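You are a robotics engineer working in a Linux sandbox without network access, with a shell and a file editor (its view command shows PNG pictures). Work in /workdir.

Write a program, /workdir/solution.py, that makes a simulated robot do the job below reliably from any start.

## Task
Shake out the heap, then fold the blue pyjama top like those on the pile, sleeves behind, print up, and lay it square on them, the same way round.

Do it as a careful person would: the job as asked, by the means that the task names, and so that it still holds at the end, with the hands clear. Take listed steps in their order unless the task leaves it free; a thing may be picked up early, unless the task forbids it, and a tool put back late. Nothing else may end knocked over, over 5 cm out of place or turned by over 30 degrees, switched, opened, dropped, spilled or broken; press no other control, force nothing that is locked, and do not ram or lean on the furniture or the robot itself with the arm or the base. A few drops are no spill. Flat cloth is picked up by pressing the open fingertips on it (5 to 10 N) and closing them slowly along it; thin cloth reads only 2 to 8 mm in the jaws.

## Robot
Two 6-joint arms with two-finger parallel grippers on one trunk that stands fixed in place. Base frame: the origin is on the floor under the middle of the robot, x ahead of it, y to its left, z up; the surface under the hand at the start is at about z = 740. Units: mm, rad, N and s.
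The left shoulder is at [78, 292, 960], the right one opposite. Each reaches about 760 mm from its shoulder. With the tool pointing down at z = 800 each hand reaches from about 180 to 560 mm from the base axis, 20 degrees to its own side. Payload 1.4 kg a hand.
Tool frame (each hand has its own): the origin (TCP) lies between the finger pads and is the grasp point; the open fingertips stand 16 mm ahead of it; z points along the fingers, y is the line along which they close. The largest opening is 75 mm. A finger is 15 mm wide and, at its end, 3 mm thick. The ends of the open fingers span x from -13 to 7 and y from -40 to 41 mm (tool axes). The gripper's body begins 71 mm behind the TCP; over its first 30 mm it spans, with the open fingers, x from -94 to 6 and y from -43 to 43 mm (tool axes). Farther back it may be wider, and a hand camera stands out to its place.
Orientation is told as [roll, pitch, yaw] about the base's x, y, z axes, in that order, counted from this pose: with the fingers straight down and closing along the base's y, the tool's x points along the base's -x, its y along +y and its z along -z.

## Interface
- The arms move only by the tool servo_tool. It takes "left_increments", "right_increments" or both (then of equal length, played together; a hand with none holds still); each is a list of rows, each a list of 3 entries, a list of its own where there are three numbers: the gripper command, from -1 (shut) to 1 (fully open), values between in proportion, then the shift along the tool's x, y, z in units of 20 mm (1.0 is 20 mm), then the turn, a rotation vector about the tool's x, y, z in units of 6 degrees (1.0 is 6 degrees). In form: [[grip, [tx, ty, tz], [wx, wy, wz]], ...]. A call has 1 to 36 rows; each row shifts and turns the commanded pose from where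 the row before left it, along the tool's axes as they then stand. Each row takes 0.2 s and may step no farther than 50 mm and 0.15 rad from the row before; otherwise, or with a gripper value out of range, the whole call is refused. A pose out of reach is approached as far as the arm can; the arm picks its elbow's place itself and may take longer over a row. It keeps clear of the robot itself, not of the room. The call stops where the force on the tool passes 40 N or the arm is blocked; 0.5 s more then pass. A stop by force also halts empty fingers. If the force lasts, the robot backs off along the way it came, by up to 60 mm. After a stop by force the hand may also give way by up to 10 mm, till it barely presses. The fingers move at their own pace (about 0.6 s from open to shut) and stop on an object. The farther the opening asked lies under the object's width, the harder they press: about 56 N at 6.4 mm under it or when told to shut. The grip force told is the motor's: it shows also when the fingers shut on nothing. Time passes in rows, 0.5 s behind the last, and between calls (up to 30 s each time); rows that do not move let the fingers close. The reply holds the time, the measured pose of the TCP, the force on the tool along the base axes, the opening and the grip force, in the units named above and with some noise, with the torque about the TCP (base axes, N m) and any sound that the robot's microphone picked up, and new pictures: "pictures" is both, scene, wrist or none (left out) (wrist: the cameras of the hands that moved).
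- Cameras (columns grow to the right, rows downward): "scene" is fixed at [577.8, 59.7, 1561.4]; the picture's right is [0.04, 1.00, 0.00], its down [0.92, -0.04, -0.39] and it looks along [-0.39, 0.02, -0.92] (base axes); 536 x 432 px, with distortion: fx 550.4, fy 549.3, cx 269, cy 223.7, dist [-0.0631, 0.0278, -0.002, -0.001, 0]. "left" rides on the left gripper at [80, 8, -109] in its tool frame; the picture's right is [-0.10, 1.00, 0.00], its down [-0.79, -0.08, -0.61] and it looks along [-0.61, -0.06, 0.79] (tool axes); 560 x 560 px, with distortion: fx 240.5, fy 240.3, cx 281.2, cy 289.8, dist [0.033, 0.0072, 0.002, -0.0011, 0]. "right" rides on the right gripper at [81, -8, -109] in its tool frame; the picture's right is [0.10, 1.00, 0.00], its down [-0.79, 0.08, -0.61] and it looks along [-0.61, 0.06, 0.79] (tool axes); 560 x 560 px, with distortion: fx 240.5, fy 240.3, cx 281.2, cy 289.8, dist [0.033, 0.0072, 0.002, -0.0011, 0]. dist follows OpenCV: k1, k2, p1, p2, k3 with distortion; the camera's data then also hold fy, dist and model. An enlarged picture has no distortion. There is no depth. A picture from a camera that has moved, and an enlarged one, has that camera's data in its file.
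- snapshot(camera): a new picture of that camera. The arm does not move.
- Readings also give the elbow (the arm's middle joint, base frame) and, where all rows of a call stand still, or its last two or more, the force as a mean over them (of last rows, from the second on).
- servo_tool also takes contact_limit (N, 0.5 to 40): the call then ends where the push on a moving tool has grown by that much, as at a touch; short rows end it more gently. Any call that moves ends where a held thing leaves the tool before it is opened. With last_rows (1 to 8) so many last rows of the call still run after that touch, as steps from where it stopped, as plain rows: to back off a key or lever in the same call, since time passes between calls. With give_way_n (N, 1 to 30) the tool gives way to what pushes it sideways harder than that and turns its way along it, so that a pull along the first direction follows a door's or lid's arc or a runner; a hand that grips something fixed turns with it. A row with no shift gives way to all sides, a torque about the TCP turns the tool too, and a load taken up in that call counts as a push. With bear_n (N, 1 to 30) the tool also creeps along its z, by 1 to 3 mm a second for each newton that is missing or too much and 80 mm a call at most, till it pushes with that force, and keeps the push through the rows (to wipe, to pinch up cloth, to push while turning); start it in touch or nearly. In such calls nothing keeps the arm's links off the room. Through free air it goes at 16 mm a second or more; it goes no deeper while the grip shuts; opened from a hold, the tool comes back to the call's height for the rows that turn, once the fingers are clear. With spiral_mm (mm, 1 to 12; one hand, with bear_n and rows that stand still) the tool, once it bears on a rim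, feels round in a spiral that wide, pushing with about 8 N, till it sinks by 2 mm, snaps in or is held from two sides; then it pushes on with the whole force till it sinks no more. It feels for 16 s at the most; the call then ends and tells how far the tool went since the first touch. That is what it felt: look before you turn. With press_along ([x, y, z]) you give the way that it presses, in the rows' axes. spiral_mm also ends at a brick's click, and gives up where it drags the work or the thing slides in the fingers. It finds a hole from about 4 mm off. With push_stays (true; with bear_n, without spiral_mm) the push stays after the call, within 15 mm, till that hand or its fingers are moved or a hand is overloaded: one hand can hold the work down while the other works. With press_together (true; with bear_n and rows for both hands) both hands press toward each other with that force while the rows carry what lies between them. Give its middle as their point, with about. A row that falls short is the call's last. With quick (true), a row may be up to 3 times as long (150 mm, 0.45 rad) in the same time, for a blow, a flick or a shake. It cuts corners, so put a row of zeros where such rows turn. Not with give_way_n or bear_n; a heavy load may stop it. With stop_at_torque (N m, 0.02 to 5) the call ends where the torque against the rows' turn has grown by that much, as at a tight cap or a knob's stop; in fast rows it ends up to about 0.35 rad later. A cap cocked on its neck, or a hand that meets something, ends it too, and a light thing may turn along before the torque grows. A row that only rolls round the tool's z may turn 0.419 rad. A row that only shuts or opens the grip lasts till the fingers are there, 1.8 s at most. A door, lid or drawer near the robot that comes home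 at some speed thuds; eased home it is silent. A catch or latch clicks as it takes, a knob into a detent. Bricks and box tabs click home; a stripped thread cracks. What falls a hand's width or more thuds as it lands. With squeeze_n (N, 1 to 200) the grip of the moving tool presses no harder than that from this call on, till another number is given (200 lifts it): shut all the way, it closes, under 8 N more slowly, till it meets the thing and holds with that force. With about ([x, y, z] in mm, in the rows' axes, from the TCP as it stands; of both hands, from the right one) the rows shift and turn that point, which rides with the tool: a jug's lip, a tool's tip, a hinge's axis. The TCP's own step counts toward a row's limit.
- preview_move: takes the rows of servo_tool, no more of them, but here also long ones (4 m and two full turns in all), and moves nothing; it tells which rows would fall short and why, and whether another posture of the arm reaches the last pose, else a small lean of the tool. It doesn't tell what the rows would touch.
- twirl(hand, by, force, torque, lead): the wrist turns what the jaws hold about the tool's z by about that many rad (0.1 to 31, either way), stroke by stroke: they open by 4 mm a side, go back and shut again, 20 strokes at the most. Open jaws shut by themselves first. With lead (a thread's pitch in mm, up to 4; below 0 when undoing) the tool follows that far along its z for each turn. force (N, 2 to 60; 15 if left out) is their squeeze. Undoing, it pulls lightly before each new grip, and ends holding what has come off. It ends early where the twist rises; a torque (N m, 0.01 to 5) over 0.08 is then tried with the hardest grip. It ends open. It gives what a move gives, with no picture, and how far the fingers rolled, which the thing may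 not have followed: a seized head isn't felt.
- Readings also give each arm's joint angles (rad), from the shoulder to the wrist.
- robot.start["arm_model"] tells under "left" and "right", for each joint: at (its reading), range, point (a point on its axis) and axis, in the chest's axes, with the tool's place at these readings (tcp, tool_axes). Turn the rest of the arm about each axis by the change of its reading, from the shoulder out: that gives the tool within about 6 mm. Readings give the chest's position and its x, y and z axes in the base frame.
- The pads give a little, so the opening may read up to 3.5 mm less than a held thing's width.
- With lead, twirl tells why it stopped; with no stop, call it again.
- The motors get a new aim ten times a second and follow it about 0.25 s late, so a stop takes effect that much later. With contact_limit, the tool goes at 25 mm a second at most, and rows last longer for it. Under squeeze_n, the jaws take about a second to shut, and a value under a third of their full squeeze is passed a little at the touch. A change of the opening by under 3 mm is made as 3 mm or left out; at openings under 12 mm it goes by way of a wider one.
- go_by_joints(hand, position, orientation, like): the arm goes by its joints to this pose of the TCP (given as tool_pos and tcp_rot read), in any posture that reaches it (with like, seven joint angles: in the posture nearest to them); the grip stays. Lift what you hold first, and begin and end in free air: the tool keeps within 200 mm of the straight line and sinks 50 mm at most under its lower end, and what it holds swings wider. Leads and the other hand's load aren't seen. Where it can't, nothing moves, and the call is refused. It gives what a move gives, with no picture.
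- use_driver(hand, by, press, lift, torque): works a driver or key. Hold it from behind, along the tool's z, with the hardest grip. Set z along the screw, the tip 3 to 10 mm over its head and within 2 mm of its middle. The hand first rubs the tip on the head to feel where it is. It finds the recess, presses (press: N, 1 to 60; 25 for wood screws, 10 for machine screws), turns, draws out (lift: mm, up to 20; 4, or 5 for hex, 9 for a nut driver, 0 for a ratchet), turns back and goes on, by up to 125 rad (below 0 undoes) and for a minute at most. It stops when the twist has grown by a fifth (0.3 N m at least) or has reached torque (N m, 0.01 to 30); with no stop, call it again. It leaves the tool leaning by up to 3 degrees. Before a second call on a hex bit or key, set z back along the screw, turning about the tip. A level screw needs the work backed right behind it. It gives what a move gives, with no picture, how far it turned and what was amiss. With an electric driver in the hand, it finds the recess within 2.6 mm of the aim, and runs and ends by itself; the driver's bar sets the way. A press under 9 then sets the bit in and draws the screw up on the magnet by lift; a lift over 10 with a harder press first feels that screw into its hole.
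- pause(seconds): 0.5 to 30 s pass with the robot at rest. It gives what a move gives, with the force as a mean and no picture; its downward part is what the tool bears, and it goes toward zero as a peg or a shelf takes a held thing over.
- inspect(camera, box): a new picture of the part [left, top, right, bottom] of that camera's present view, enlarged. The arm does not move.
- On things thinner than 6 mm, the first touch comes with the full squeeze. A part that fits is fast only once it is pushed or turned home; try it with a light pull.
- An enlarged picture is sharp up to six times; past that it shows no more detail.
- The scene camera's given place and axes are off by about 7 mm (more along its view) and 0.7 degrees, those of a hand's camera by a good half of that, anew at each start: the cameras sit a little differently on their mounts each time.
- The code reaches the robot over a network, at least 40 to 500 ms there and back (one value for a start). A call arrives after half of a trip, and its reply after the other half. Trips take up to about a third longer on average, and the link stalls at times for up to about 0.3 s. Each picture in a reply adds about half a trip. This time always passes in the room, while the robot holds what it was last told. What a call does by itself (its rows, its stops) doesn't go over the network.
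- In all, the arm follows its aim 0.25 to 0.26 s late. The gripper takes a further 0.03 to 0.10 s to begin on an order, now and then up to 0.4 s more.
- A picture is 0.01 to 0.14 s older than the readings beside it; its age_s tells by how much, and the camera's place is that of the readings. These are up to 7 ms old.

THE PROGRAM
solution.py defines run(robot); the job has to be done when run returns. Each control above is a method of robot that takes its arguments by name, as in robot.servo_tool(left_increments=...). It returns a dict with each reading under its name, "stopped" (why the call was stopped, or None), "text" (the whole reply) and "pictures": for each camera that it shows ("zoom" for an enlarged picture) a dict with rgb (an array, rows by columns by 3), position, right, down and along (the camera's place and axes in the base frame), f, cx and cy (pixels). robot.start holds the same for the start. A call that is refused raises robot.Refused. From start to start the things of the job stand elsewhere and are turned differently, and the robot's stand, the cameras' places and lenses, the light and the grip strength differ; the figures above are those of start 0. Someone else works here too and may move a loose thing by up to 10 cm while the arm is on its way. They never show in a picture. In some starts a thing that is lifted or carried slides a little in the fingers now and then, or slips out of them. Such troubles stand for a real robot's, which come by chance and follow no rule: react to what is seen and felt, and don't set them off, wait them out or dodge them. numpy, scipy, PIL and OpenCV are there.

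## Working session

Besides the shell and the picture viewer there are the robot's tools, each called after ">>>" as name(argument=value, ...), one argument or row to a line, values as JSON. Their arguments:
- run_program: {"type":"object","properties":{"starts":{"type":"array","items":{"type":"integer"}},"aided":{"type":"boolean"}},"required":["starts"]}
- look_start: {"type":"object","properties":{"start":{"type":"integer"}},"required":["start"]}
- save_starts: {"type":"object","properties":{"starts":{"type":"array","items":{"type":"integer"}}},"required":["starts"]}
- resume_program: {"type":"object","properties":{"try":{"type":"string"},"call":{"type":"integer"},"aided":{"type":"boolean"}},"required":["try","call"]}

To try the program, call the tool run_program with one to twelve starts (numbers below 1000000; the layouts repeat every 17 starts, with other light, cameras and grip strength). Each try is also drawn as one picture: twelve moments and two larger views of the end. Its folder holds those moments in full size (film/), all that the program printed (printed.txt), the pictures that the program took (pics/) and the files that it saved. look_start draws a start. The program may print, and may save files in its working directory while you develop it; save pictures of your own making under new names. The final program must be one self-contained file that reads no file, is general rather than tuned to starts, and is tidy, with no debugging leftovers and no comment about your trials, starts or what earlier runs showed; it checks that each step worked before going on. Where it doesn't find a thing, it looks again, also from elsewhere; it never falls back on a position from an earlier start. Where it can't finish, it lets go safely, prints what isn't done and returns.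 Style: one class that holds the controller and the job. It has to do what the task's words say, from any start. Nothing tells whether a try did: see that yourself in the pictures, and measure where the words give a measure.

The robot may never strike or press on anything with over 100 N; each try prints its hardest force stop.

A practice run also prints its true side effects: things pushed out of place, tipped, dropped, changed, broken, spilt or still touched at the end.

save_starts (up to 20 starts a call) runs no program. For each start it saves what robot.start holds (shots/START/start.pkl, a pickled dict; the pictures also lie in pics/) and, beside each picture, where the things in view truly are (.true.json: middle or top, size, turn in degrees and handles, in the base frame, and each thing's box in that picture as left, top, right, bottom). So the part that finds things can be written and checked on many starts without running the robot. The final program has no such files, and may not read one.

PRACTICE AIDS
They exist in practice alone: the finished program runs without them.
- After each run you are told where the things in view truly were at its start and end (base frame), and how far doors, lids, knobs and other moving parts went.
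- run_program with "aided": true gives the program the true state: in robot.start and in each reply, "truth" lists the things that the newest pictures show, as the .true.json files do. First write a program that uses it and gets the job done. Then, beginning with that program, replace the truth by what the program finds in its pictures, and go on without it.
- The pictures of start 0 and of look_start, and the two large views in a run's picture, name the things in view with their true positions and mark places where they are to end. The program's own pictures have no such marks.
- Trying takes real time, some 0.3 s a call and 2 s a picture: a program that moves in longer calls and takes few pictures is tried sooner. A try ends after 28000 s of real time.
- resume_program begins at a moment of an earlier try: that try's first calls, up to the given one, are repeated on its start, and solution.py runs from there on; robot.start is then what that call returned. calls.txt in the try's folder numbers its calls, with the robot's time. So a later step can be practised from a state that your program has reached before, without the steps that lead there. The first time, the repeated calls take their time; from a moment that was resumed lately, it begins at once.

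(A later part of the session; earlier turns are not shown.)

```bash
cd /workdir && cat dev/c_eye.py dev/d_map.py
```

```text
    # --------------------------------------------------------------- cameras

    def view_of(self, camera, picture):
        """A picture with its lens and, for a hand's camera, the joints and the camera's seat on the tool."""
        left, _, right = np.linalg.svd(np.array([picture["right"], picture["down"], picture["along"]], float).T)
        view = dict(camera=camera, rgb=self.balanced(camera, picture["rgb"]), position=np.array(picture["position"], float),
                    rotation=left @ right, dist=np.array(picture.get("dist", np.zeros(5)), float),
                    lens=np.array([[picture["f"], 0, picture["cx"]],
                                   [0, picture.get("fy", picture["f"]), picture["cy"]], [0, 0, 1]], float))
        if camera in HANDS:
            position, rotation = self.read_pose(camera)
            view["joints"] = joints_for(camera, (position, rotation))
            view["seat"] = rotation.T @ (view["position"] - position), rotation.T @ view["rotation"]
        view["lines"] = self.find_lines(view)
        return view

    def balanced(self, camera, rgb):
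        """The picture with the pale surroundings of that camera's first picture as grey of value 1."""
        rgb = rgb.astype(np.float32)
        if camera not in self.white:
            value = rgb.mean(axis=2)
            self.white[camera] = np.median(rgb[value > np.percentile(value, 75)], axis=0)
        return rgb / self.white[camera]

    @staticmethod
    def rays(view, pixels):
        """Unit rays through pixels, in the camera's axes."""
        flat = cv2.undistortPoints(np.asarray(pixels, float).reshape(-1, 1, 2), view["lens"], view["dist"])
        rays = np.c_[flat.reshape(-1, 2), np.ones(len(flat))]
        return rays / np.linalg.norm(rays, axis=1)[:, None]

    @staticmethod
    def project(view, points):
        """Pixels at which points appear; far outside the picture for points that the lens doesn't cover."""
        local = (points - view["position"]) @ view["rotation"]
        depth = np.maximum(local[..., 2], 1e-3)
        x, y = local[..., 0] / depth, local[..., 1] / depth
        covered = x * x + y * y < 3.5
        x, y = np.where(covered, x, 2.0), np.where(covered, y, 2.0)
        k1, k2, p1, p2, k3 = view["dist"]
        r2 = x * x + y * y
        gain = 1 + r2 * (k1 + r2 * (k2 + r2 * k3))
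        u = view["lens"][0, 0] * (x * gain + 2 * p1 * x * y + p2 * (r2 + 2 * x * x)) + view["lens"][0, 2]
        v = view["lens"][1, 1] * (y * gain + p1 * (r2 + 2 * y * y) + 2 * p2 * x * y) + view["lens"][1, 2]
        return np.where(covered, u, -99).astype(np.float32), np.where(covered, v, -99).astype(np.float32)

    def find_lines(self, view):
        """Straight edges of the room: the rays to their two ends and their lengths in pixels."""
        rgb = cv2.GaussianBlur(view["rgb"], (0, 0), 0.8)
        grey = rgb.mean(axis=2)
        white = np.percentile(grey, 99)
        stretched = np.clip((grey / white - 0.25) * 340, 0, 255).astype(np.uint8)
        found = cv2.createLineSegmentDetector(0, 0.8, 0.6, 0.6).detect(stretched)[0]
        ends = np.zeros((0, 2, 2)) if found is None else found.reshape(-1, 2, 2)
        other = (rgb.max(axis=2) < 0.3 * white) | (rgb[..., 2] > 1.3 * rgb[..., 0])
        other = cv2.dilate(other.astype(np.uint8), np.ones((9, 9)))
        along = ends[:, :1] + (ends[:, 1:] - ends[:, :1]) * np.linspace(0, 1, 7)[:, None]
        on_other = ndimage.map_coordinates(other, [along[..., 1], along[..., 0]], order=0, mode="nearest")
        length = np.linalg.norm(ends[:, 0] - ends[:, 1], axis=1)
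        keep = (length > 18) & (on_other.mean(axis=1) < 0.5)
        if not keep.any():
            return np.zeros((0, 3)), np.zeros((0, 3)), np.zeros(0)
        return self.rays(view, ends[keep, 0]), self.rays(view, ends[keep, 1]), length[keep]

    @staticmethod
    def line_planes(view):
        """Normals of the planes through the camera and each line, and how far (rad) each may be off."""
        first, second, length = view["lines"]
        normals = np.cross(first, second)
        return normals / np.linalg.norm(normals, axis=1)[:, None], 0.002 + 0.35 / length

    def line_score(self, view, rotations, blur):
        """How well the lines run along the room's axes under each camera-to-room rotation."""
        normals, error = self.line_planes(view)
        off = np.abs(np.einsum("mij,nj->mni", rotations, normals)).min(axis=2)
        return (np.sqrt(view["lines"][2]) * np.exp(-0.5 * (off / np.hypot(error, blur)) ** 2)).sum(axis=1)

    def align(self, view, guess, leeway, blurs):
        """Refines a camera-to-room rotation on the lines; gives it with its information matrix."""
        normals, error = self.line_planes(view)
        rotation = guess
        for blur in blurs:
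            turned = normals @ rotation.T
            axis = np.abs(turned).argmin(axis=1)
            off, spread = turned[np.arange(len(turned)), axis], np.hypot(error, blur)
            weight = 1 / spread ** 2 / (1 + (off / spread / 2) ** 2) ** 2
            slope = np.cross(turned, np.eye(3)[axis])
            information = slope.T @ (slope * weight[:, None]) + np.eye(3) / leeway ** 2
            pull = slope.T @ (weight * off) + to_rotvec(rotation @ guess.T) / leeway ** 2
            rotation = from_rotvec(-np.linalg.solve(information, pull)) @ rotation
        return rotation, information

    def camera_pose(self, view, wrist_error, mount_error):
        position, rotation = pose_for(view["camera"], view["joints"] + wrist_error)
        seat = view["seat"][0] + self.seat_error[view["camera"]]
        return position + rotation @ seat, rotation @ from_rotvec(mount_error) @ view["seat"][1]

    def seat_camera(self, hand, views):
        """Finds where a camera truly sits on its hand from where the open fingertips show in its views."""
        views = [view for view in views if view["camera"] == hand]
        grey = np.max([cv2.GaussianBlur(view["rgb"].mean(axis=2), (0, 0), 0.6) for view in views], axis=0)
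        seat, rotation = views[0]["seat"]
        on_tool = dict(views[0], position=seat, rotation=from_rotvec(self.mount_error[hand]) @ rotation)
        tips = []
        for side in (-1, 1):
            grid = Frame((0, side * OPEN_TIP[1]), 0, (-35, 30), (-18, 18), 0.25)
            patch = cv2.remap(grey, *self.project(on_tool, grid.points(OPEN_TIP[2])), cv2.INTER_LINEAR)
            finger = grid.cells(patch <= (np.percentile(patch, 3) + np.percentile(patch, 80)) / 2)
            tips.append(at_height(grid.xy(*finger[finger[:, 0] > finger[:, 0].max() - 2].mean(axis=0)), OPEN_TIP[2]))
        scale = 2 * OPEN_TIP[1] / np.linalg.norm(tips[1] - tips[0])
        error = OPEN_TIP * (1, 0, 1) - scale * (np.mean(tips, axis=0) - seat) - seat
        if np.linalg.norm(error) < 20:
            self.seat_error[hand] = error

    def calibrate(self, views):
        """Finds the room's yaw and the offsets of the wrist joints from the room's straight lines."""
        views = [view for view in views if view["camera"] in HANDS and len(view["lines"][2]) > 10]
        span = np.radians(np.arange(-7.5, 7.6, 1.5))
        leans = from_rotvec(np.stack(np.meshgrid(span, span, [0.0]), -1).reshape(-1, 3))
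        yaws = np.arange(-45, 45, 1.5)
        tries = np.array([turn(2, -yaw) for yaw in yaws])[:, None] @ leans
        scores = [self.line_score(view, tries.reshape(-1, 3, 3) @ view["rotation"], 0.012).reshape(len(yaws), -1)
                  for view in views]
        yaw = yaws[np.argmax(ndimage.gaussian_filter1d(sum(score.max(axis=1) for score in scores), 1, mode="wrap"))]
        tries = (np.array([turn(2, -yaw - step) for step in np.arange(-6, 6.1, 1.5)])[:, None] @ leans).reshape(-1, 3, 3)
        measured = []
        for view in views:
            guesses = tries @ view["rotation"]
            best = np.argsort(-self.line_score(view, guesses, 0.012))[:6]
            fits = [self.align(view, guess, 0.07, (0.02, 0.012, 0.008, 0.004, 0.002, 0, 0)) for guess in guesses[best]]
            rotation, information = max(fits, key=lambda fit: self.line_score(view, fit[0][None], 0.002)[0])
            spread = np.linalg.inv(information) + np.eye(3) * np.radians(0.25) ** 2
            measured.append((view, rotation, np.linalg.cholesky(np.linalg.inv(spread)).T))

        def unpack(values, hand):
            own = values[1 + 6 * HANDS.index(hand):][:6]
            return np.r_[0, 0, 0, own[:3]], own[3:]

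        def misfit(values):
            parts = [values[1:] / np.radians([3, 3, 3, 0.4, 0.4, 0.4] * 2)]
            for view, rotation, weight in measured:
                modelled = turn(2, -values[0]) @ self.camera_pose(view, *unpack(values, view["camera"]))[1]
                off = weight @ to_rotvec(rotation @ modelled.T)
                parts.append(off / (1 + off @ off / 9) ** 0.4)
            return np.concatenate(parts)

        fit = least_squares(misfit, np.r_[yaw, np.zeros(12)], x_scale=np.r_[1, np.full(12, 0.02)])
        self.room_yaw = fit.x[0]
        for hand in HANDS:
            self.wrist_error[hand], self.mount_error[hand] = unpack(fit.x, hand)
            self.seat_camera(hand, views)

    def locate(self, view):
        """Gives a view its true place and axes."""
        to_room = turn(2, -self.room_yaw)
        if view["camera"] in HANDS:
            hand = view["camera"]
            _, rotation = self.camera_pose(view, self.wrist_error[hand], self.mount_error[hand])
            refined = to_room.T @ self.align(view, to_room @ rotation, 0.007, (0.015, 0.008, 0.004, 0.002, 0))[0]
            sag = to_rotvec(refined @ rotation.T)[:2] @ unit(np.degrees(view["joints"][0]) + 90)
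            wrist_error = self.wrist_error[hand] + [0, 0, 0, sag, 0, 0]
            view["position"] = self.camera_pose(view, wrist_error, self.mount_error[hand])[0]
            view["rotation"] = refined
        return view
    @staticmethod
    def colours(view):
        """Masks of a picture, by name: the blue top, the pile, its top garment, the print's moon and the robot's parts."""
        def filled(mask):
            return ndimage.binary_fill_holes(cv2.morphologyEx(mask.astype(np.uint8), cv2.MORPH_CLOSE, np.ones((3, 3))))

        if "masks" not in view:
            rgb = cv2.GaussianBlur(view["rgb"], (0, 0), 0.7)
            red, green, blue = rgb.transpose(2, 0, 1)
            ground = (blue > 1.45 * red + 0.015) & (blue > 1.15 * green)
            coloured = rgb.max(axis=2) > 1.5 * rgb.min(axis=2) + 0.03
            top, moon = filled(ground), (red > 1.4 * blue + 0.02) & (green > 0.75 * red) & (green < red)
            dark = ~top & ~coloured & (rgb.max(axis=2) < 0.4)
            dark = cv2.dilate(cv2.morphologyEx(dark.astype(np.uint8), cv2.MORPH_OPEN, np.ones((4, 4))), np.ones((7, 7))) > 0
            enclosed = cv2.morphologyEx((ground | dark).astype(np.uint8), cv2.MORPH_CLOSE, np.ones((21, 21))) > 0
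            view["masks"] = dict(top=top, pile=filled(coloured | ground), upper=filled(red > 1.9 * blue + 0.02) & ~top, moon=moon,
                                 print=moon | enclosed & (red > 0.75 * blue) & ~dark, clear=~dark)
        return view["masks"]

    def on_grid(self, view, grid, z, *names):
        """Which cells of a grid at height z a view shows, and which of them lie in the named masks."""
        masks, (u, v) = self.colours(view), self.project(view, grid.points(z))
        return [cv2.remap(masks["clear"].astype(np.uint8), u, v, cv2.INTER_NEAREST) > 0] + [
            cv2.remap(masks[name].astype(np.float32), u, v, cv2.INTER_LINEAR, borderMode=cv2.BORDER_REPLICATE) > 0.5
            for name in names]

    def outline_shift(self, view, outline, point, spread):
        """How far an outline (grid, mask, z, name) lies off near a point in a close view, and how well it then fits."""
        grid, mask, z, name = outline
        patch = Frame(point, 0, *[(-2 * spread, 2 * spread)] * 2, 1.0)
        seen, blue = self.on_grid(view, patch, z, name)
        wider = Frame(point, 0, *[(-2 * spread - 24, 2 * spread + 24)] * 2, 1.0)
        cells = (grid.st(wider.points(z)) - (grid.s[0], grid.t[0])) / grid.cell
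        known = ndimage.map_coordinates(mask.astype(np.float32), cells.transpose(2, 0, 1), order=1)
        weight = seen * np.exp(-np.add.outer(patch.s ** 2, patch.t ** 2) / (2 * spread ** 2))
        if weight.sum() < 300:
            return np.zeros(2), 1.0
        match = cv2.matchTemplate(2 * known - 1, (weight * (2 * blue - 1) / weight.sum()).astype(np.float32), cv2.TM_CCORR)
        shifts = np.stack(np.meshgrid(*[np.arange(24, -25, -1.0)] * 2, indexing="ij"), axis=-1)
        best = np.unravel_index(np.argmax(match - 3.3e-3 / spread * (shifts ** 2).sum(axis=2)), match.shape)
        return shifts[best], float(match[best])

    def patches(self, views, grid, heights, name):
        """The patches of a grid that lie in a mask at each height and in each view that shows them, largest first."""
        inside, outside = np.zeros(grid.shape, bool), np.zeros(grid.shape, bool)
        for view, z in itertools.product(views, heights):
            seen, within = self.on_grid(view, grid, z, name)
            inside |= seen & within
            outside |= seen & ~within
        labels = ndimage.label(ndimage.binary_opening(inside & ~outside))[0]
        order = np.argsort(-np.bincount(labels.ravel())[1:])[:6]
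        return [ndimage.binary_fill_holes(labels == index + 1) for index in order]

    def silhouette(self, views, grid, z):
        """The cells of a grid at height z that the blue top covers."""
        return (self.patches(views, grid, [z], "top") + [np.zeros(grid.shape, bool)])[0]

    def print_frame(self, view, guess, z, shift=120, twist=30):
        """The garment's frame near a guess, from its print at height z, or None if the view doesn't show enough of it."""
        grid = Frame(guess.xy(*MOON), guess.heading, *[(-shift - 80, shift + 81)] * 2)
        seen, printed = self.on_grid(view, grid, z, "print")
        picture = cv2.GaussianBlur((seen * (2.0 * printed - 1)).astype(np.float32), (0, 0), 0.8)
        twists, fits = np.arange(-twist, twist + 1, 2.0), []
        for angle in twists:
            cells = Frame((0, 0), angle).st(Frame((0, 0), 0, (-80, 81), (-80, 81)).points(0))
            outer, inner, *stars = (np.clip((radius - np.linalg.norm(cells - (s, t), axis=2)) / 3 + 0.5, 0, 1)
                                    for s, t, radius in PRINT_DISCS)
            pattern = np.maximum(outer - inner, 0) + 1.5 * sum(stars)
            fits.append(cv2.matchTemplate(picture, (pattern / pattern.sum()).astype(np.float32), cv2.TM_CCORR))
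        fits = np.array(fits)
        if fits.max() < 0.2:
            return None
        best = ndimage.label(fits > fits.max() - 0.06)[0]
        index, s, t = ndimage.center_of_mass((fits - fits.max() + 0.06) * (best == best.flat[fits.argmax()]))
        heading = guess.heading + twists[0] + 2 * index
        return Frame(Frame(grid.xy(grid.cell * s - shift, grid.cell * t - shift), heading).xy(*-MOON), heading)

    def pictures_from(self, poses):
        self.travel(poses, pictures="wrist")
        return [self.locate(self.view_of(hand, self.reply["pictures"][hand])) for hand in poses]

    def look(self, centre, back=260.0, height=1110.0):
        """The views of both hands' cameras from where they overlook a place."""
        radii = {hand: np.clip(np.linalg.norm(centre - ARM_BASE[hand][:2]) - back, 200, 420) for hand in HANDS}
        return self.pictures_from({hand: radial_pose(hand, radii[hand], azimuth(hand, centre), height, 27) for hand in HANDS})

    def look_down(self, centre, hand="right", height=1120.0):
        """The view of one hand's camera from as nearly above a place as its arm gets."""
        radius, outward = np.linalg.norm(centre - ARM_BASE[hand][:2]), azimuth(hand, centre)
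        for back in range(20, 600, 20):
            rotation = attitude(outward, np.degrees(np.arctan2(back, height - PILE_Z)) - 14)
            pose = at_height(centre - back * unit(outward), height) - rotation @ CAMERA, rotation
            if back > radius - 250 or self.strains({hand: pose})[0].max() < 4:
                return self.pictures_from({hand: pose})[0]
        raise Unfinished("a place is too far away to be seen")
```

```bash
cd /workdir && cat dev/e_hand.py dev/f_room.py
```

```text
    # ---------------------------------------------------------------- grasps

    def grasps_at(self, points, closings, twist=15.0, tilt=5.0, floor=TABLE_Z):
        """Poses with level fingertips at points that close about along bearings (None: any), or None."""
        choices = []
        for hand, point in points.items():
            outward = azimuth(hand, point)
            off = 0.0 if closings[hand] is None else wrap(closings[hand] - 90 - outward, 180)
            offs = [off] + ([off - np.sign(off) * 180] if abs(off) > 60 else [])
            choices.append([(attitude(outward + off, tilt), attitude(outward + off / 2, 20)) for off in offs])
        options = [self.arranged(points, *({hand: own[part] for hand, own in zip(points, choice)} for part in (0, 1)),
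                                 twist=twist, level=0.04, floor=floor, rises=(0, 50))
                   for choice in itertools.product(*choices)]
        cost, poses = min(options, key=lambda option: option[0])
        return poses if np.isfinite(cost) else None

    def ways_through(self, stations, turned=0.0, heading=None, twist=15.0):
        """Poses through stations ({hand: fingertip point}, tilt) for hands that turn their load by so many degrees.

        The fingers lean toward the heading, or away from the arm's base.
        """
        last = {hand: self.aim(hand)[1] for hand in stations[0][0]}
        closings = {hand: bearing(rotation[:, 1]) + turned for hand, rotation in last.items()}
        ways = {hand: [] for hand in last}
        for points, tilt in stations:
            toward = {hand: azimuth(hand, point) if heading is None else heading for hand, point in points.items()}
            wishes = {hand: attitude(toward[hand], tilt, closings[hand] - 90 - toward[hand]) for hand in points}
            cost, poses = self.arranged(points, wishes, last, twist=twist)
            if np.isinf(cost):
                raise Unfinished("the arms cannot carry the top along its way %s" % points)
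            for hand, pose in poses.items():
                ways[hand].append(pose)
                last[hand] = pose[1]
        return ways

    def close_view(self, hand):
        view = self.view_of(hand, self.reply["pictures"][hand])
        view["position"], view["rotation"] = self.camera_pose(view, self.wrist_error[hand], self.mount_error[hand])
        return view

    def corrections(self, grasps, outline, spread, mark):
        """From hands above their grasps: by how much each has to shift to meet the outline, and the print, as planned."""
        shifts = {}
        for hand in grasps:
            view, point = self.close_view(hand), tips_of(grasps[hand])
            shift, match = self.outline_shift(view, outline, point, spread)
            if match < 0.55:
                raise Setback("the top no longer lies as it was seen")
            slant = (point - view["position"])[:2] / (view["position"][2] - point[2])
            shifts[hand] = shift - slant * (slant @ shift) / (slant @ slant + 0.5) if match > 0.8 else np.zeros(2)
            seen = mark and self.print_frame(view, mark[0], mark[1], 30, 10)
            if seen:
                along, moved = unit(mark[2]), seen.xy(*MOON) - mark[0].xy(*MOON)
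                shifts[hand] += along * np.clip(along @ (moved - shifts[hand]), -25, 25)
                self.note("mark", moved, round(wrap(seen.heading - mark[0].heading), 1))
            self.note("shift", hand, shift, shifts[hand], round(match, 2))
        return shifts

    def press_and_close(self, grasps, opening, force):
        """Lowers the open fingertips on cloth, presses, and closes them along it."""
        if not self.move({hand: (position + at_height(-16 * rotation[:2, 2], 22), rotation)
                          for hand, (position, rotation) in grasps.items()}, step=30, settle=2):
            return
        paths = {}
        for hand in grasps:
            position, rotation = self.aim(hand)
            aim = position + at_height(0.7 * np.clip(position - self.pose(hand)[0], -12, 12), -22)
            paths[hand] = [(aim - UP * sink, rotation, opening) for sink in (-4, 6, 12, 12)]
        if not self.play(paths):
            return
        for hand in grasps:
            position, rotation = self.aim(hand)
            give = np.sum((position - ARM_BASE[hand])[:2] ** 2) / ARM_STIFFNESS
            aim = at_height(position, self.pose(hand)[0][2] - np.clip(force * give, 9, 30))
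            paths[hand] = [(aim, rotation, opening * share) for share in (1, 1, 0)]
        self.play(paths)

    def pinch(self, grasps, outline, opening, hover=70.0, force=7.0, spread=22, mark=None):
        """Pinches up cloth with each hand, after a close look at it; a hand that misses tries again, wider and harder.

        mark is the garment's frame, the print's height and the bearing along which the print places the hands.
        """
        if grasps is None:
            raise Setback("the top cannot be reached as it lies")
        missing = grasps
        for attempt in range(3):
            for hand in missing:
                self.opening[hand] = opening + 8 * attempt
            if self.travel({hand: raised(pose, hover) for hand, pose in missing.items()}, pictures="wrist"):
                if attempt == 0:
                    shifts = self.corrections(grasps, outline, spread, mark)
                    missing = {hand: (pose[0] + at_height(shifts[hand], 0), pose[1]) for hand, pose in grasps.items()}
                self.press_and_close(missing, opening + 8 * attempt, force + 1.5 * attempt)
            missing = {hand: pose for hand, pose in missing.items() if not self.holds(hand)}
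            if not missing:
                return
            self.note("missed", list(missing))
            self.jaws(missing, opening)
        raise Setback("a pinch finds no cloth")

    def carry(self, ways, **options):
        """Moves hands that hold cloth, and checks that they still do."""
        done = self.move(ways, **options)
        if not all(self.holds(hand) for hand in ways):
            raise Setback("the cloth slipped out of a hand")
        if not done:
            raise Setback("an arm was stopped")

    def hands_apart(self):
        return np.linalg.norm(np.subtract(*(tips_of(self.pose(hand)) for hand in HANDS))[:2])

    def let_go(self, hands=HANDS, opening=26.0, rise=70.0):
        self.jaws(hands, opening)
        self.move(self.ways_through([({hand: tips_of(self.aim(hand)) + UP * rise for hand in hands}, 10)], twist=40))

    def shake(self, stroke, times):
        aims = {hand: self.aim(hand) for hand in HANDS}
        self.play({hand: [(position - UP * share * stroke, rotation, 0.0) for share in [1, 0] * times]
                   for hand, (position, rotation) in aims.items()}, quick=True)

    @staticmethod
    def abreast(frame, stations, width, floor=TABLE_Z):
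        """Stations of both hands side by side, from (s, height over the floor, tilt) in a frame."""
        return [({hand: at_height(frame.xy(s, side * width / 2), floor + height) for hand, side in zip(HANDS, (1, -1))}, tilt)
                for s, height, tilt in stations]

    def pair(self, frame, stations, width, toe_in, spins=(0, 0)):
        """Poses of both hands abreast that lean along a frame's heading, turned toward each other by toe_in."""
        return {hand: [self.eased(hand, on_tips(points[hand], attitude(frame.heading - side * toe_in, tilt, spin)))
                       for points, tilt in self.abreast(frame, stations, width)]
                for hand, side, spin in zip(HANDS, (1, -1), spins)}

    # ------------------------------------------------------------------ room

    def survey(self):
        """Calibrates the cameras, and finds the heap, the pile and the table; gives the heap's outline."""
        views = [self.view_of(hand, self.reply["pictures"][hand]) for hand in HANDS]
        for left, right in SURVEY:
            self.travel({"left": radial_pose("left", *left), "right": radial_pose("right", *right)}, pictures="wrist")
            views += [self.view_of(hand, self.reply["pictures"][hand]) for hand in HANDS]
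        self.calibrate(views)
        views = [self.locate(view) for view in views]
        self.home = self.pile = self.see_pile(self.search(views, "upper", PILE_Z - 7, 15000))[0]
        outline = self.find_top(views[2:])
        self.find_table(views, np.array([self.home.origin, self.cells_of(outline).mean(axis=0)]))
        return outline

    def search(self, views, name, z, least_area):
        """The middle of the largest patch of a mask within reach; looks round for it if the views show none."""
        grid = Frame((0, 0), 0, (-400, 1100), (-1150, 900), 5.0)
        for hand, outward in (("left", 0), ("right", 0), ("right", -45), ("right", -95), ("left", 45), (None, None)):
            for patch in self.patches(views, grid, [z], name):
                if least_area < patch.sum() * grid.cell ** 2 < 160000:
                    return grid.cells(patch).mean(axis=0)
            if hand:
                views = self.pictures_from({hand: radial_pose(hand, 330, outward, 1130, 22)})
        raise Unfinished("the %s is not to be seen" % ("blue top" if name == "top" else "pile"))

    def find_top(self, views, z=TABLE_Z + 4):
        """The outline (grid, mask, z, name) of the blue top; looks again until the views show all of it."""
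        for back in (260, 340, 180):
            grid = Frame(self.search(views, "top", z, 12000), 0)
            mask = self.silhouette(views, grid, z)
            seen = np.any([self.on_grid(view, grid, z)[0] for view in views], axis=0)
            if mask.any() and seen[ndimage.binary_dilation(mask, iterations=3)].mean() > 0.995:
                break
            views = self.look(grid.origin, back)
        self.views = views
        return grid, mask, z, "top"

    @staticmethod
    def cells_of(outline):
        return outline[0].xy(*outline[0].cells(outline[1]).T)

    def pile_in(self, view, near, covered=False):
        """The frame (toward the collars) and the outline of the pile near a point, or None if a view doesn't show it whole."""
        grid = Frame(near, 0, (-260, 260), (-260, 260))
        heights, name = ((TABLE_Z + 10, PILE_Z + 18), "pile") if covered else ((PILE_Z - 12, PILE_Z - 2), "upper")
        for mask in self.patches([view], grid, heights, name)[:1]:
            seen, moon = self.on_grid(view, grid, heights[1], "moon")
            cells = grid.xy(*grid.cells(mask).T)
            if (28000 < mask.sum() * grid.cell ** 2 < (60000 if covered else 40000) and (moon & mask).sum() > 150
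                    and seen[ndimage.binary_dilation(mask, iterations=3)].mean() > 0.98):
                middle, heading = cells.mean(axis=0), cv2.minAreaRect(cells.astype(np.float32))[2]
                away = bearing(middle - grid.xy(*grid.cells(moon & mask).mean(axis=0)))
                frame = Frame(middle, wrap(away + wrap(heading - away, 90))).moved(2, 0)
                return frame, (grid, mask, heights[1] - 2, name)
        return None

    def see_pile(self, near, covered=False):
        """The pile's frame and outline from above; looks again from higher up, and then round the table."""
        for height in (1120, 1200, 1120):
            view = self.look_down(near, height=height)
            found = self.pile_in(view, near, covered)
            if found:
                return found
            near = self.search([view], "top" if covered else "upper", PILE_Z, 8000)
        raise Unfinished("the pile cannot be made out")

    def find_table(self, views, things):
        """Finds the table's edges as the nearest sharp lines along the room's axes beyond things that lie on it."""
        ends = []
        for view in views:
            rays = np.stack(view["lines"][:2], axis=1) @ view["rotation"].T
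            rays = rays[(rays[..., 2] < -0.2).all(axis=1) & (view["lines"][2] > 30)]
            points = view["position"] - rays / rays[..., 2:] * (view["position"][2] - TABLE_Z)
            shares = np.linspace(0.1, 0.9, 9)[:, None]
            u, v = self.project(view, points[:, :1] * shares + points[:, 1:] * (1 - shares))
            step = cv2.morphologyEx(cv2.GaussianBlur(view["rgb"].mean(axis=2), (0, 0), 1), cv2.MORPH_GRADIENT, np.ones((5, 5)))
            ends.append(points[np.median(ndimage.map_coordinates(step, [v, u], order=1), axis=1) > 0.05, :, :2])
        ends = np.concatenate(ends)
        ends = ends[np.linalg.norm(ends[:, :, None] - things, axis=3).max(axis=1).min(axis=1) > 260]
        self.table = []
        for heading in self.room_yaw + np.arange(4) * 90:
            outward, along = Frame((0, 0), heading).st(ends).transpose(2, 1, 0)
            inside = Frame((0, 0), heading).st(things)
            keep = (np.ptp(outward, axis=0) < 0.05 * np.ptp(along, axis=0)) & (outward[0] > inside[:, 0].max() + 90)
            lengths = np.ptp(np.clip(along, inside[:, 1].min() - 130, inside[:, 1].max() + 130), axis=0)[keep]
            offsets = outward.mean(axis=0)[keep]
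            edges = offsets[(np.abs(offsets[:, None] - offsets) < 12) @ lengths > 250]
            self.table.append((unit(heading), np.median(edges[edges < edges.min() + 20]) if len(edges) else inside[:, 0].max() + 150))

    def on_table(self, xy):
        """How far points lie inside the table's edges."""
        return np.min([edge - xy @ outward for outward, edge in self.table], axis=0)

    @staticmethod
    def off_pile(xy, origin, heading):
        """How far points lie outside a pile at a place."""
        along, across = ((np.abs(((xy - origin) * unit(heading + turned)).sum(axis=-1))) for turned in (0, 90))
        return np.maximum(along - PILE_HALF[0], across - PILE_HALF[1])

    def places(self, usual, cloth, reaches, avoid=None):
        """Places near the usual one (x, y, heading) for a step, best first: costs, origins, headings and cloth points.

        The cloth points (s, t) are to lie on the table and off the pile to avoid. reaches gives, for each hand, points
        (s, t) with the farthest they may be from its base and the nearest they may be to the platform.
        """
        x, y, twist = np.mgrid[-150:211:15, -390:391:15, -30:31:5].reshape(3, -1)
        origins = np.c_[x, y] + usual[:2]
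        headings = usual[2] + twist + np.mean([azimuth(hand, origins) - azimuth(hand, usual[:2]) for hand in HANDS], axis=0)

        def placed(points):
            points = np.array(points, float)[:, None]
            return origins + points[..., :1] * unit(headings) + points[..., 1:2] * unit(headings + 90)

        cloth = placed(cloth)
        excess = [(10 - self.on_table(cloth)) / 15]
        if avoid:
            excess.append((40 - self.off_pile(cloth, avoid.origin, avoid.heading)) / 10)
        for hand, points in reaches.items():
            farthest, nearest = np.array(points).T[2:, :, None]
            excess += [(np.linalg.norm(placed(points) - ARM_BASE[hand][:2], axis=2) - farthest) / 8,
                       (nearest - off_platform(placed(points))) / 6]
        costs = (np.hypot(x, y) / 100) ** 2 + (twist / 12) ** 2 + (np.maximum(np.concatenate(excess), 0) ** 2).sum(axis=0)
        best = np.arange(0, len(costs), 13) + costs.reshape(-1, 13).argmin(axis=1)
        best = best[np.argsort(costs[best])[:400]]
        return costs[best], origins[best], headings[best], cloth[:, best]

    def plan_layout(self):
        """Chooses where the top is spread, where it is folded in half, and where the pile takes it."""
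        def both_sides(points):
            return [(s, side * t) for s, t in points for side in (1, -1)]

        reaches = {hand: [(s - 500, side * t, farthest, nearest) for s, t, farthest, nearest in
                          [(660, 250, 720, 0), (345, 250, 650, 45), (620, 135, 640, 0), (715, 135, 750, 0), (312, 135, 650, 45)]]
                   for hand, side in zip(HANDS, (1, -1))}
        _, origins, headings, _ = self.places((500, -10, 0), both_sides([(-190, 155), (-110, 215), (70, 200), (200, 55)]),
                                              reaches, self.home)
        self.spread_at = Frame(origins[0], headings[0]).moved(-500, 0)
        start = HALF_LAY[0][0] - 114
        reaches = {"left": [(-104, 140, 640, 45), (start, 140, 740, 0), (-92, -94, 610, 80)],
                   "right": [(-104, -140, 640, 60), (start, -140, 740, 0), (58, -94, 610, 80)]}
        cloth = both_sides([(-114, 160), (-50, 190), (10, 200), (60, 160), (90, 110), (114, 55), (114, 0), (-114, 80)])
        costs, origins, headings, cloth = self.places((530, 126, -55), cloth, reaches, self.home)
        reaches = {"left": [(-80, -90, 650, 75), (-80, 103, 740, 0)], "right": [(75, -90, 640, 75), (0, 0, 570, 110)]}
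        pile_costs, piles, pile_headings, _ = self.places((480, -210, -60), both_sides([PILE_HALF, -PILE_HALF]), reaches)
        clear = self.off_pile(cloth[:, :, None], piles, pile_headings).min(axis=0)
        costs = costs[:, None] + pile_costs + (np.maximum(45 - clear, 0) / 6) ** 2
        half, pile = np.unravel_index(costs.argmin(), costs.shape)
        self.halve_at = Frame(origins[half], headings[half]).moved(-114, 0)
        self.pile_at = Frame(piles[pile], pile_headings[pile])
```

```bash
cd /workdir && cat dev/g_pile.py dev/h_job.py
```

```text
    # ------------------------------------------------------------------ pile

    def draw_pile(self, pile, goal):
        """Presses the right hand's open fingertips on the pile and slides it round the arm's base toward a frame."""
        base = ARM_BASE["right"][:2]
        first, last = pile.origin - base, goal.origin - base
        swing = wrap(bearing(last) - bearing(first))
        grip = pile.st(pile.origin - np.clip(np.linalg.norm(first) - 520, 0, 85) * unit(bearing(first)))
        twist = swing + np.clip(wrap(goal.heading - pile.heading - swing), -125, 125) * (0.6 if np.linalg.norm(first) > 650 else 1)
        way = []
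        for share in np.linspace(0, 1, int(np.linalg.norm(last - first) / 70 + abs(twist) / 40) + 2):
            radius = np.linalg.norm(first) * (1 - share) + np.linalg.norm(last) * share
            radius += max(370 - radius, 0) * np.sin(np.pi * share)
            frame = Frame(base + radius * unit(bearing(first) + swing * share), pile.heading + twist * share)
            heading = bearing(first) + (swing - twist) * (0.1 if np.linalg.norm(first) > 650 else 0.3) + twist * share
            cost, poses = self.arranged({"right": at_height(frame.xy(*grip), PILE_Z)}, {"right": attitude(heading, 0)},
                                        {"right": way[-1][1] if way else attitude(heading, 20)}, twist=3, level=0.02)
            if np.isinf(cost):
                break
            way.append(poses["right"])
        if len(way) < 2:
            raise Unfinished("the pile is out of reach")
        self.opening["right"] = 75.0
        if not self.travel({"right": raised(way[0], 50)}):
            return
        self.move({"right": raised(way[0], 5)}, step=25, settle=1)
        give = np.sum((way[0][0][:2] - base) ** 2) / ARM_STIFFNESS
        lag = np.clip(self.pose("right")[0][2] - way[0][0][2] - 5, -8, 8)
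        self.move({"right": raised(way[0], -PRESS(give) - lag)}, step=15, settle=1)
        start, sunk = self.pose("right")[0], self.aim("right")[0][2] - way[0][0][2]
        if self.move({"right": [raised(pose, sunk) for pose in way[1:]]}, step=DRAW_STEP, settle=1):
            short = (way[-1][0] - way[0][0]) - (self.pose("right")[0] - start)
            self.move({"right": (self.aim("right")[0] + at_height(short, 0), way[-1][1])}, step=DRAW_STEP, settle=1)
        position, rotation = self.pose("right")
        self.move({"right": [(at_height(position, self.aim("right")[0][2]), rotation), (position + UP * 70, rotation)]}, step=30)

    def fetch_pile(self):
        """Slides the pile to where both hands reach it; gives its frame and its outline."""
        pile, outline = self.see_pile(self.pile.origin)
        for _ in range(4):
            self.pile = pile
            if np.linalg.norm(pile.origin - self.pile_at.origin) < 40 and abs(wrap(pile.heading - self.pile_at.heading)) < 16:
                return pile, outline
            self.draw_pile(pile, self.pile_at)
            pile, outline = self.see_pile(self.pile_at.origin)
        raise Unfinished("the pile does not come within reach of both hands")

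    def pushes(self, states, kinds):
        """For piles (x, y, heading) and pushes on a side (offsets along it, slants, lengths): the piles after them,
        the fingertips' first and last places, the mean bearings into the side, and whether the arm can do them.
        """
        side, offset, slant, length = (part.ravel() for part in np.meshgrid(np.arange(4), *kinds))
        normal = states[0, 2] + 90 * side
        arm = (PILE_HALF[side % 2] + 5)[:, None] * unit(normal) + (offset * PILE_HALF[1 - side % 2])[:, None] * unit(normal + 90)
        lever, first = np.linalg.norm(arm, axis=1), states[:, None, :2] - arm
        last = first + length[:, None] * unit(normal + slant)
        # The fingertips stick to the side, and the pile swings out ahead of them against the table's friction.
        before = np.radians(wrap(bearing(arm) - normal - slant))
        after = 2 * np.arctan(np.tan(before / 2) * np.exp(length * lever / (PILE_GYRATION ** 2 + lever ** 2)))
        turned = np.degrees(after - before)
        middle = last + lever[:, None] * unit(normal + slant + np.degrees(after))
        fits = (np.abs(slant - turned) < 36) & (np.abs(turned) < 40)
        fits = fits & (self.on_table(middle) > np.minimum(110, self.on_table(states[:, None, :2]) + 1))
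        for point in (first - 35 * unit(normal), last):
            radial = point - ARM_BASE["right"][:2]
            radius = np.linalg.norm(radial, axis=2)
            outward = (radial * unit(normal)).sum(axis=2) / radius
            fits &= (radius < 550 + 100 * outward) & (radius > 240 + 50 * outward) & (off_platform(point - 55 * unit(normal)) > 0)
        return np.dstack([middle, states[:, 2:] + turned]), first, last, normal + turned / 2, fits

    def misplacement(self, states):
        """How bad it is to leave piles (x, y, heading) as they lie, in pushes."""
        off = np.linalg.norm(states[..., :2] - self.home.origin, axis=-1)
        return np.minimum((off / 14) ** 2 + (wrap(states[..., 2] - self.home.heading) / 8) ** 2, 60)

    def push_costs(self):
        """A function that tells for piles (x, y, heading) about how many pushes it takes to bring them home."""
        home = np.array([*self.home.origin, self.home.heading])
        here = np.array([*self.pile.origin, home[2] + wrap(self.pile.heading - home[2])])
        cell, border = np.array([20.0, 20.0, 7.5]), np.array([8, 8, 5])
        low = np.floor(np.minimum(here - home, 0) / cell) - border
        shape = (np.ceil(np.maximum(here - home, 0) / cell) + border - low + 1).astype(int)
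        states = home + (np.moveaxis(np.indices(shape), 0, -1) + low) * cell

        def indices(states):
            return np.moveaxis(np.dstack([states[..., :2] - home[:2], wrap(states[..., 2] - home[2])]) / cell - low, -1, 0)

        targets = []
        for layer in states.transpose(2, 0, 1, 3):
            outcomes, *_, fits = self.pushes(layer.reshape(-1, 3), ([-0.75, -0.4, 0, 0.4, 0.75], [-20, 0, 20], [40, 90, 160]))
            targets.append(np.ravel_multi_index(indices(outcomes).round().astype(int), shape, mode="clip").astype(np.int32) * fits)
        staying = costs = self.misplacement(states)
        for _ in range(9):
            likely = ndimage.gaussian_filter(costs, 0.5, mode="constant", cval=60.0)
            moving = np.stack([likely.ravel()[layer].min(axis=1) for layer in targets], axis=1).reshape(shape)
            costs = np.minimum(staying, 1 + moving)
        return lambda states: np.minimum(self.misplacement(states) + 0.5,
                                         ndimage.map_coordinates(likely, indices(states), order=1, cval=60.0))

    def push_way(self, first, last, normal):
        """Poses for a push with the shut fingers, which lean back from what lies on the pile, or None."""
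        points = [first - 35 * unit(normal), first, (first + last) / 2, last, last - 25 * unit(normal)]
        options = []
        for about, tilt in ((0, 38), (180, -22)):
            poses, total = [], 0.0
            for point in points:
                wish = attitude(normal + about, tilt)
                cost, found = self.arranged({"right": at_height(point, TABLE_Z + 8)}, {"right": wish},
                                            {"right": poses[-1][1] if poses else wish}, twist=30, lean=10,
                                            rises=(0,) if poses else (0, 90))
                poses.append(found["right"])
                edges = poses[-1][1] @ [[0, 0.4], [0, 0], [1, 1]]
                total += cost if (unit(normal) @ edges[:2] / -edges[2]).min() > 0.17 else np.inf
                if np.isinf(total):
                    break
            if np.isfinite(total) and abs(joints_for("right", poses[0])[5] - joints_for("right", poses[-1])[5]) < 2.5:
                options.append((total, poses))
        return min(options, key=lambda option: option[0])[1] if options else None

    def push_pile(self, way):
        self.opening["right"] = 0.0
        if self.travel({"right": raised(way[0], 90)}) and self.move({"right": raised(way[0], 8)}, step=30, settle=1):
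            lag = np.clip(self.pose("right")[0] - self.aim("right")[0], -10, 10)
            self.move({"right": [raised(pose, -0.6 * lag[2]) for pose in way[:-1]]}, step=20, settle=1)
        self.move({"right": [way[-1], raised(way[-1], 100)]}, step=30)
        self.opening["right"] = 75.0

    def next_push(self, pile, costs):
        """The best push for the pile, as the hand's way and the frame that it leads to; None if none is worth it."""
        state = np.array([[*pile.origin, pile.heading]])
        outcomes, firsts, lasts, normals, fits = self.pushes(
            state, (np.linspace(-0.75, 0.75, 11), np.linspace(-24, 24, 9), [15, 25, 40, 60, 90, 125, 160]))
        values = np.where(fits, 1 + costs(outcomes), np.inf)[0]
        for index in np.argsort(values)[:30]:
            way = values[index] < self.misplacement(state)[0] and self.push_way(firsts[0, index], lasts[0, index], normals[index])
            if way:
                return way, Frame(outcomes[0, index], outcomes[0, index, 2])
        return None

    def return_pile(self, covered):
        """Pushes the pile back to where it lay."""
        self.pile = self.see_pile(self.pile.origin, covered)[0]
        costs = self.push_costs()
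        for _ in range(16):
            self.note("pile at", self.pile.origin, round(self.pile.heading), "off", self.home.st(self.pile.origin), round(wrap(self.pile.heading - self.home.heading)))
            push = self.next_push(self.pile, costs)
            if push is None:
                break
            self.note("push to", push[1].origin, round(push[1].heading))
            self.push_pile(push[0])
            self.pile = self.see_pile(push[1].origin, covered)[0]
        off, turned = np.linalg.norm(self.pile.origin - self.home.origin), abs(wrap(self.pile.heading - self.home.heading))
        if off > 40 or turned > 24:
            raise Unfinished("the pile is %d mm and %d degrees from where it lay" % (off, turned))

    # ------------------------------------------------------------------- job

    def see_top(self, guess, s, z):
        """The top's outline from above a guessed frame's place s, and its own frame if its print shows (at height z)."""
        outline = self.find_top(self.look(guess.xy(s, 0)), (TABLE_Z + 2 + z) / 2)
        frames = [frame for frame in (self.print_frame(view, guess, z) for view in self.views) if frame]
        if not frames:
            return outline, None
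        heading = bearing(sum(unit(frame.heading) for frame in frames))
        return outline, Frame(np.mean([frame.xy(*MOON) for frame in frames], axis=0), heading).moved(*-MOON)

    def far_ends(self, outline):
        """The two points of an outline that lie farthest apart, the left one first."""
        hull = cv2.convexHull(self.cells_of(outline).astype(np.float32))[:, 0]
        apart = np.linalg.norm(hull[:, None] - hull, axis=2)
        ends = hull[list(np.unravel_index(apart.argmax(), apart.shape))].astype(float)
        return ends[np.argsort(-self.spread_at.st(ends)[:, 1])]

    def cuff_grasps(self, outline):
        """Grasps at the outline's far ends; an end that its hand cannot reach is first drawn closer by the other."""
        for _ in range(3):
            ends = self.far_ends(outline)
            axis = bearing(ends[0] - ends[1])
            points = {hand: at_height(Frame(end, axis).xy(*inset), TABLE_Z + 3) for hand, end, inset in zip(HANDS, ends, CUFF_INSETS)}
            grasps = self.grasps_at(points, {hand: axis + CUFF_CLOSING for hand in HANDS}, 20)
            if grasps:
                return grasps, outline
            far, near = sorted(HANDS, key=lambda hand: -np.linalg.norm((points[hand] - ARM_BASE[hand])[:2]))
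            self.park(far)
            self.pinch(self.grasps_at({near: points[far]}, {near: axis + CUFF_CLOSING}, 30), outline, 30, hover=120)
            goal = points[far][:2] + 110 * unit(bearing(self.spread_at.xy(470, 130 if far == "left" else -130) - points[far][:2]))
            self.carry(self.ways_through([({near: points[far] + UP * 25}, 15), ({near: at_height(goal, TABLE_Z + 14)}, 15)], twist=40), step=25)
            self.let_go([near], rise=110)
            outline = self.find_top(self.look(ends.mean(axis=0)))
        raise Setback("the top cannot be reached as it lies")

    def shake_out(self, outline):
        """Lifts the top by its cuffs, stretches and shakes it, and lays it on its front with the hem far and free."""
        self.pinch(*self.cuff_grasps(outline), CUFF_OPENING, hover=120, force=6)
        frame, spins = self.spread_at, (0, CUFF_SPIN)
        self.carry({hand: raised(self.aim(hand), 120) for hand in HANDS})
        self.carry(self.pair(frame, [(450, 260, 30)], 350, 15, spins), by_joints=True)
        for width in (420, 460, 500):
            self.carry(self.pair(frame, [(440, 350, 35)], width, 15, spins), settle=1)
            if width - self.hands_apart() > 22:
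                break
        width = min(width, self.hands_apart() + 10)
        self.shake(80, 2)
        self.carry(self.pair(frame, CUFF_LAY[:1], width, 15, spins), step=35, settle=2)
        self.carry(self.pair(frame, CUFF_LAY[1:], width, 15, spins), step=38)
        self.let_go(opening=30)
        return self.find_top(self.look(frame.xy(450, 0)))

    def spread(self, outline):
        """Lifts the top by the corners of its hem and lays it flat on its back; gives its outline and frame."""
        frame = self.spread_at
        cells = frame.st(self.cells_of(outline))
        cells = cells[cells[:, 0] > cells[:, 0].max() - 110]
        corners = np.array([cells[np.argmax(cells @ (1, 0.8 * side))] for side in (1, -1)])
        hem = Frame(frame.xy(*corners.mean(axis=0)), frame.heading + bearing(corners[0] - corners[1]) - 90)
        width = np.linalg.norm(corners[0] - corners[1])
        self.note("hem", corners.tolist(), width)
        if not 270 < width < 340:
            raise Setback("the hem does not lie free")
        points = self.abreast(hem, [(-HEM_INSET[0], 2, 0)], width - 2 * HEM_INSET[1])[0][0]
        self.pinch(self.grasps_at(points, {hand: hem.heading + HEM_CLOSING for hand in HANDS}, 25), outline, HEM_OPENING, force=6)
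        width = self.hands_apart() + HEM_TAUT
        self.carry(self.ways_through(self.abreast(frame, [(560, 150, 30), (460, 400, 45)], width - 20), heading=frame.heading, twist=25))
        self.carry(self.ways_through(self.abreast(frame, [(460, 480, 55)], width), heading=frame.heading, twist=25), settle=1)
        self.note("hem width", round(width), round(self.hands_apart()))
        self.shake(80, 2)
        self.lay(self.ways_through(self.abreast(frame, HEM_LAY, width), heading=frame.heading, twist=25), 4)
        outline, top = self.see_top(frame.moved(HEM_LAY[0][0], 0, 180), 200, TABLE_Z + 6)
        if top is None:
            raise Setback("the print does not show")
        return outline, top

    def lay(self, ways, rest):
        """Carries the top to the start of ways, lets it come to rest, lays it along them and lets go."""
        self.carry({hand: way[0] for hand, way in ways.items()}, step=35, settle=rest)
        self.carry({hand: way[1:] for hand, way in ways.items()}, step=30, settle=1)
        self.let_go()

    def halve(self, outline, top):
        """Lifts the flat top by its sides at half its length, and lays it down with the lower half behind."""
        cells = top.st(self.cells_of(outline))
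        sides = np.array([np.percentile(cells[np.abs(cells[:, 0] - s) < 6, 1], (0, 100)) for s in (250, 280, 310)]).mean(axis=0)
        middle = top.moved(HALF_LENGTH, sides.mean(), 180 + MID_SKEW)
        self.note("FLAT", round(top.heading), "s", cells[:, 0].min().round(), cells[:, 0].max().round(), "sides", sides)
        points = self.abreast(middle, [(0, 2, 0)], np.ptp(sides) - 2 * MID_INSET)[0][0]
        self.pinch(self.grasps_at(points, {hand: middle.heading for hand in HANDS}, 25), outline, MID_OPENING,
                   mark=(top, TABLE_Z + 6, top.heading))
        width = self.hands_apart() + MID_TAUT
        self.carry(self.ways_through(self.abreast(middle, [(0, 100, 15), (0, 200, 25), (0, 290, 30)], width), twist=25), step=40)
        self.shake(40, 1)
        self.note("mid width", round(np.ptp(sides) - 2 * MID_INSET), round(width), round(self.hands_apart()))
        self.lay(self.ways_through(self.abreast(self.halve_at, HALF_LAY, width), wrap(self.halve_at.heading - middle.heading), twist=25), 3)

    def see_half(self):
        """The halved top's outline, its frame, its print's frame and its length from the collar to the fold."""
        guess = self.halve_at.moved(228, 0, 180)
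        outline, printed = self.see_top(guess, 120, TABLE_Z + 14)
        if printed is None:
            raise Setback("the print does not show")
        cells, across = printed.st(self.cells_of(outline)), np.arange(-90, 91, 10)
        slope, length = np.polyfit(across, [cells[np.abs(cells[:, 1] - t) < 5, 0].max(initial=0) for t in across], 1)
        top = printed.moved(*MOON, -np.degrees(np.arctan(slope)) / 2).moved(*-MOON)
        cells = top.st(self.cells_of(outline))
        self.note("HALF L", round(length), "skew", round(np.degrees(np.arctan(slope)), 1), "packet", cells.min(axis=0).round(), cells.max(axis=0).round())
        return outline, top, printed, length

    def pile_offsets(self, pile, outline):
        """Where each hand, above its place at the end of the lay, sees the pile, relative to where it was seen."""
        points = self.abreast(pile.moved(0, 0, 90), [(-40, 130, 0)], 165, PILE_Z)[0][0]
        poses = self.grasps_at(points, {hand: pile.heading + 90 for hand in HANDS}, 25, floor=PILE_Z)
        if poses is None:
            raise Unfinished("the pile is out of reach of both hands")
        self.opening = {hand: 75.0 for hand in HANDS}
        fits = [self.outline_shift(view, outline, pile.origin, 80) for view in self.pictures_from(poses)]
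        self.note("pile offsets", [(pile.st(pile.origin + shift).round(), round(match, 2)) for shift, match in fits])
        return {hand: at_height(shift * (match > 0.8) * OFFSET_GAIN, 0) for hand, (shift, match) in zip(HANDS, fits)}

    def fold_onto_pile(self, pile, offsets):
        """Lifts the halved top along one side's fold, so that this sleeve hangs behind, and lays it on the pile over the other."""
        outline, top, printed, length = self.see_half()
        cells = top.st(self.cells_of(outline))
        # The pinch at the shoulder has to catch the hem below it too.
        ends = {"right": np.clip(2 * length - 416, 26, 50) + SHOULDER_INSET,
                "left": cells[np.abs(cells[:, 1] - SIDE_FOLD) < 6, 0].max() - FOLD_INSET}
        points = {hand: at_height(top.xy(ends[hand], SIDE_FOLD), TABLE_Z + 3) for hand in HANDS}
        self.pinch(self.grasps_at(points, {hand: top.heading + 90 for hand in HANDS}), outline, LINE_OPENING, spread=30,
                   mark=(printed, TABLE_Z + 14, top.heading + 90))
        middle, width = (ends["left"] + ends["right"]) / 2, self.hands_apart() + LINE_TAUT
        line = top.moved(middle, SIDE_FOLD, -90)
        self.carry(self.ways_through(self.abreast(line, [(5, 60, 10), (30, 200, 20), (40, 340, 30)], width), twist=25), step=40)
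        across = pile.moved(length / 2 - middle + LAY_FORWARD, 0, 90)
        self.carry(self.ways_through(self.abreast(across, [(-90, 345, 30)], width, PILE_Z), wrap(across.heading - line.heading), twist=25), settle=2)
        self.note("line width", ends, round(width), round(self.hands_apart()))
        stations = [({hand: point + offsets[hand] for hand, point in points.items()}, tilt)
                    for points, tilt in self.abreast(across, PILE_LAY, width, PILE_Z)]
        self.carry(self.ways_through(stations, heading=across.heading, twist=25), step=25, settle=1)
        self.jaws(HANDS, 25)
        self.move({hand: backed(self.aim(hand), 30) for hand in HANDS}, step=20)
        self.move(self.ways_through([({hand: tips_of(self.aim(hand)) + at_height(30 * unit(across.heading + side * 90), 70)
                                       for hand, side in zip(HANDS, (1, -1))}, 10)], twist=40), step=30)

    def inspect_result(self, pile):
        """How far the folded top's edges (fold, collar, and both sides) lie outside those of the pile."""
        self.park("left")
        view, grid = self.look_down(pile.origin), pile.grid((-220, 220), (-220, 220))
        self.views = [view]
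        cells = grid.cells((self.patches([view], grid, (PILE_Z + 6, PILE_Z + 20), "top") + [np.ones(grid.shape, bool)])[0])
        self.note("RESULT", cells.min(axis=0), cells.max(axis=0), "area", len(cells) * 4)

    def work(self):
        outline = self.survey()
        self.plan_layout()
        self.halve(*self.spread(self.shake_out(outline)))
        self.park("left")
        pile, outline = self.fetch_pile()
        self.fold_onto_pile(pile, self.pile_offsets(pile, outline))
        self.inspect_result(pile)
        self.return_pile(True)
        self.park("right")
```

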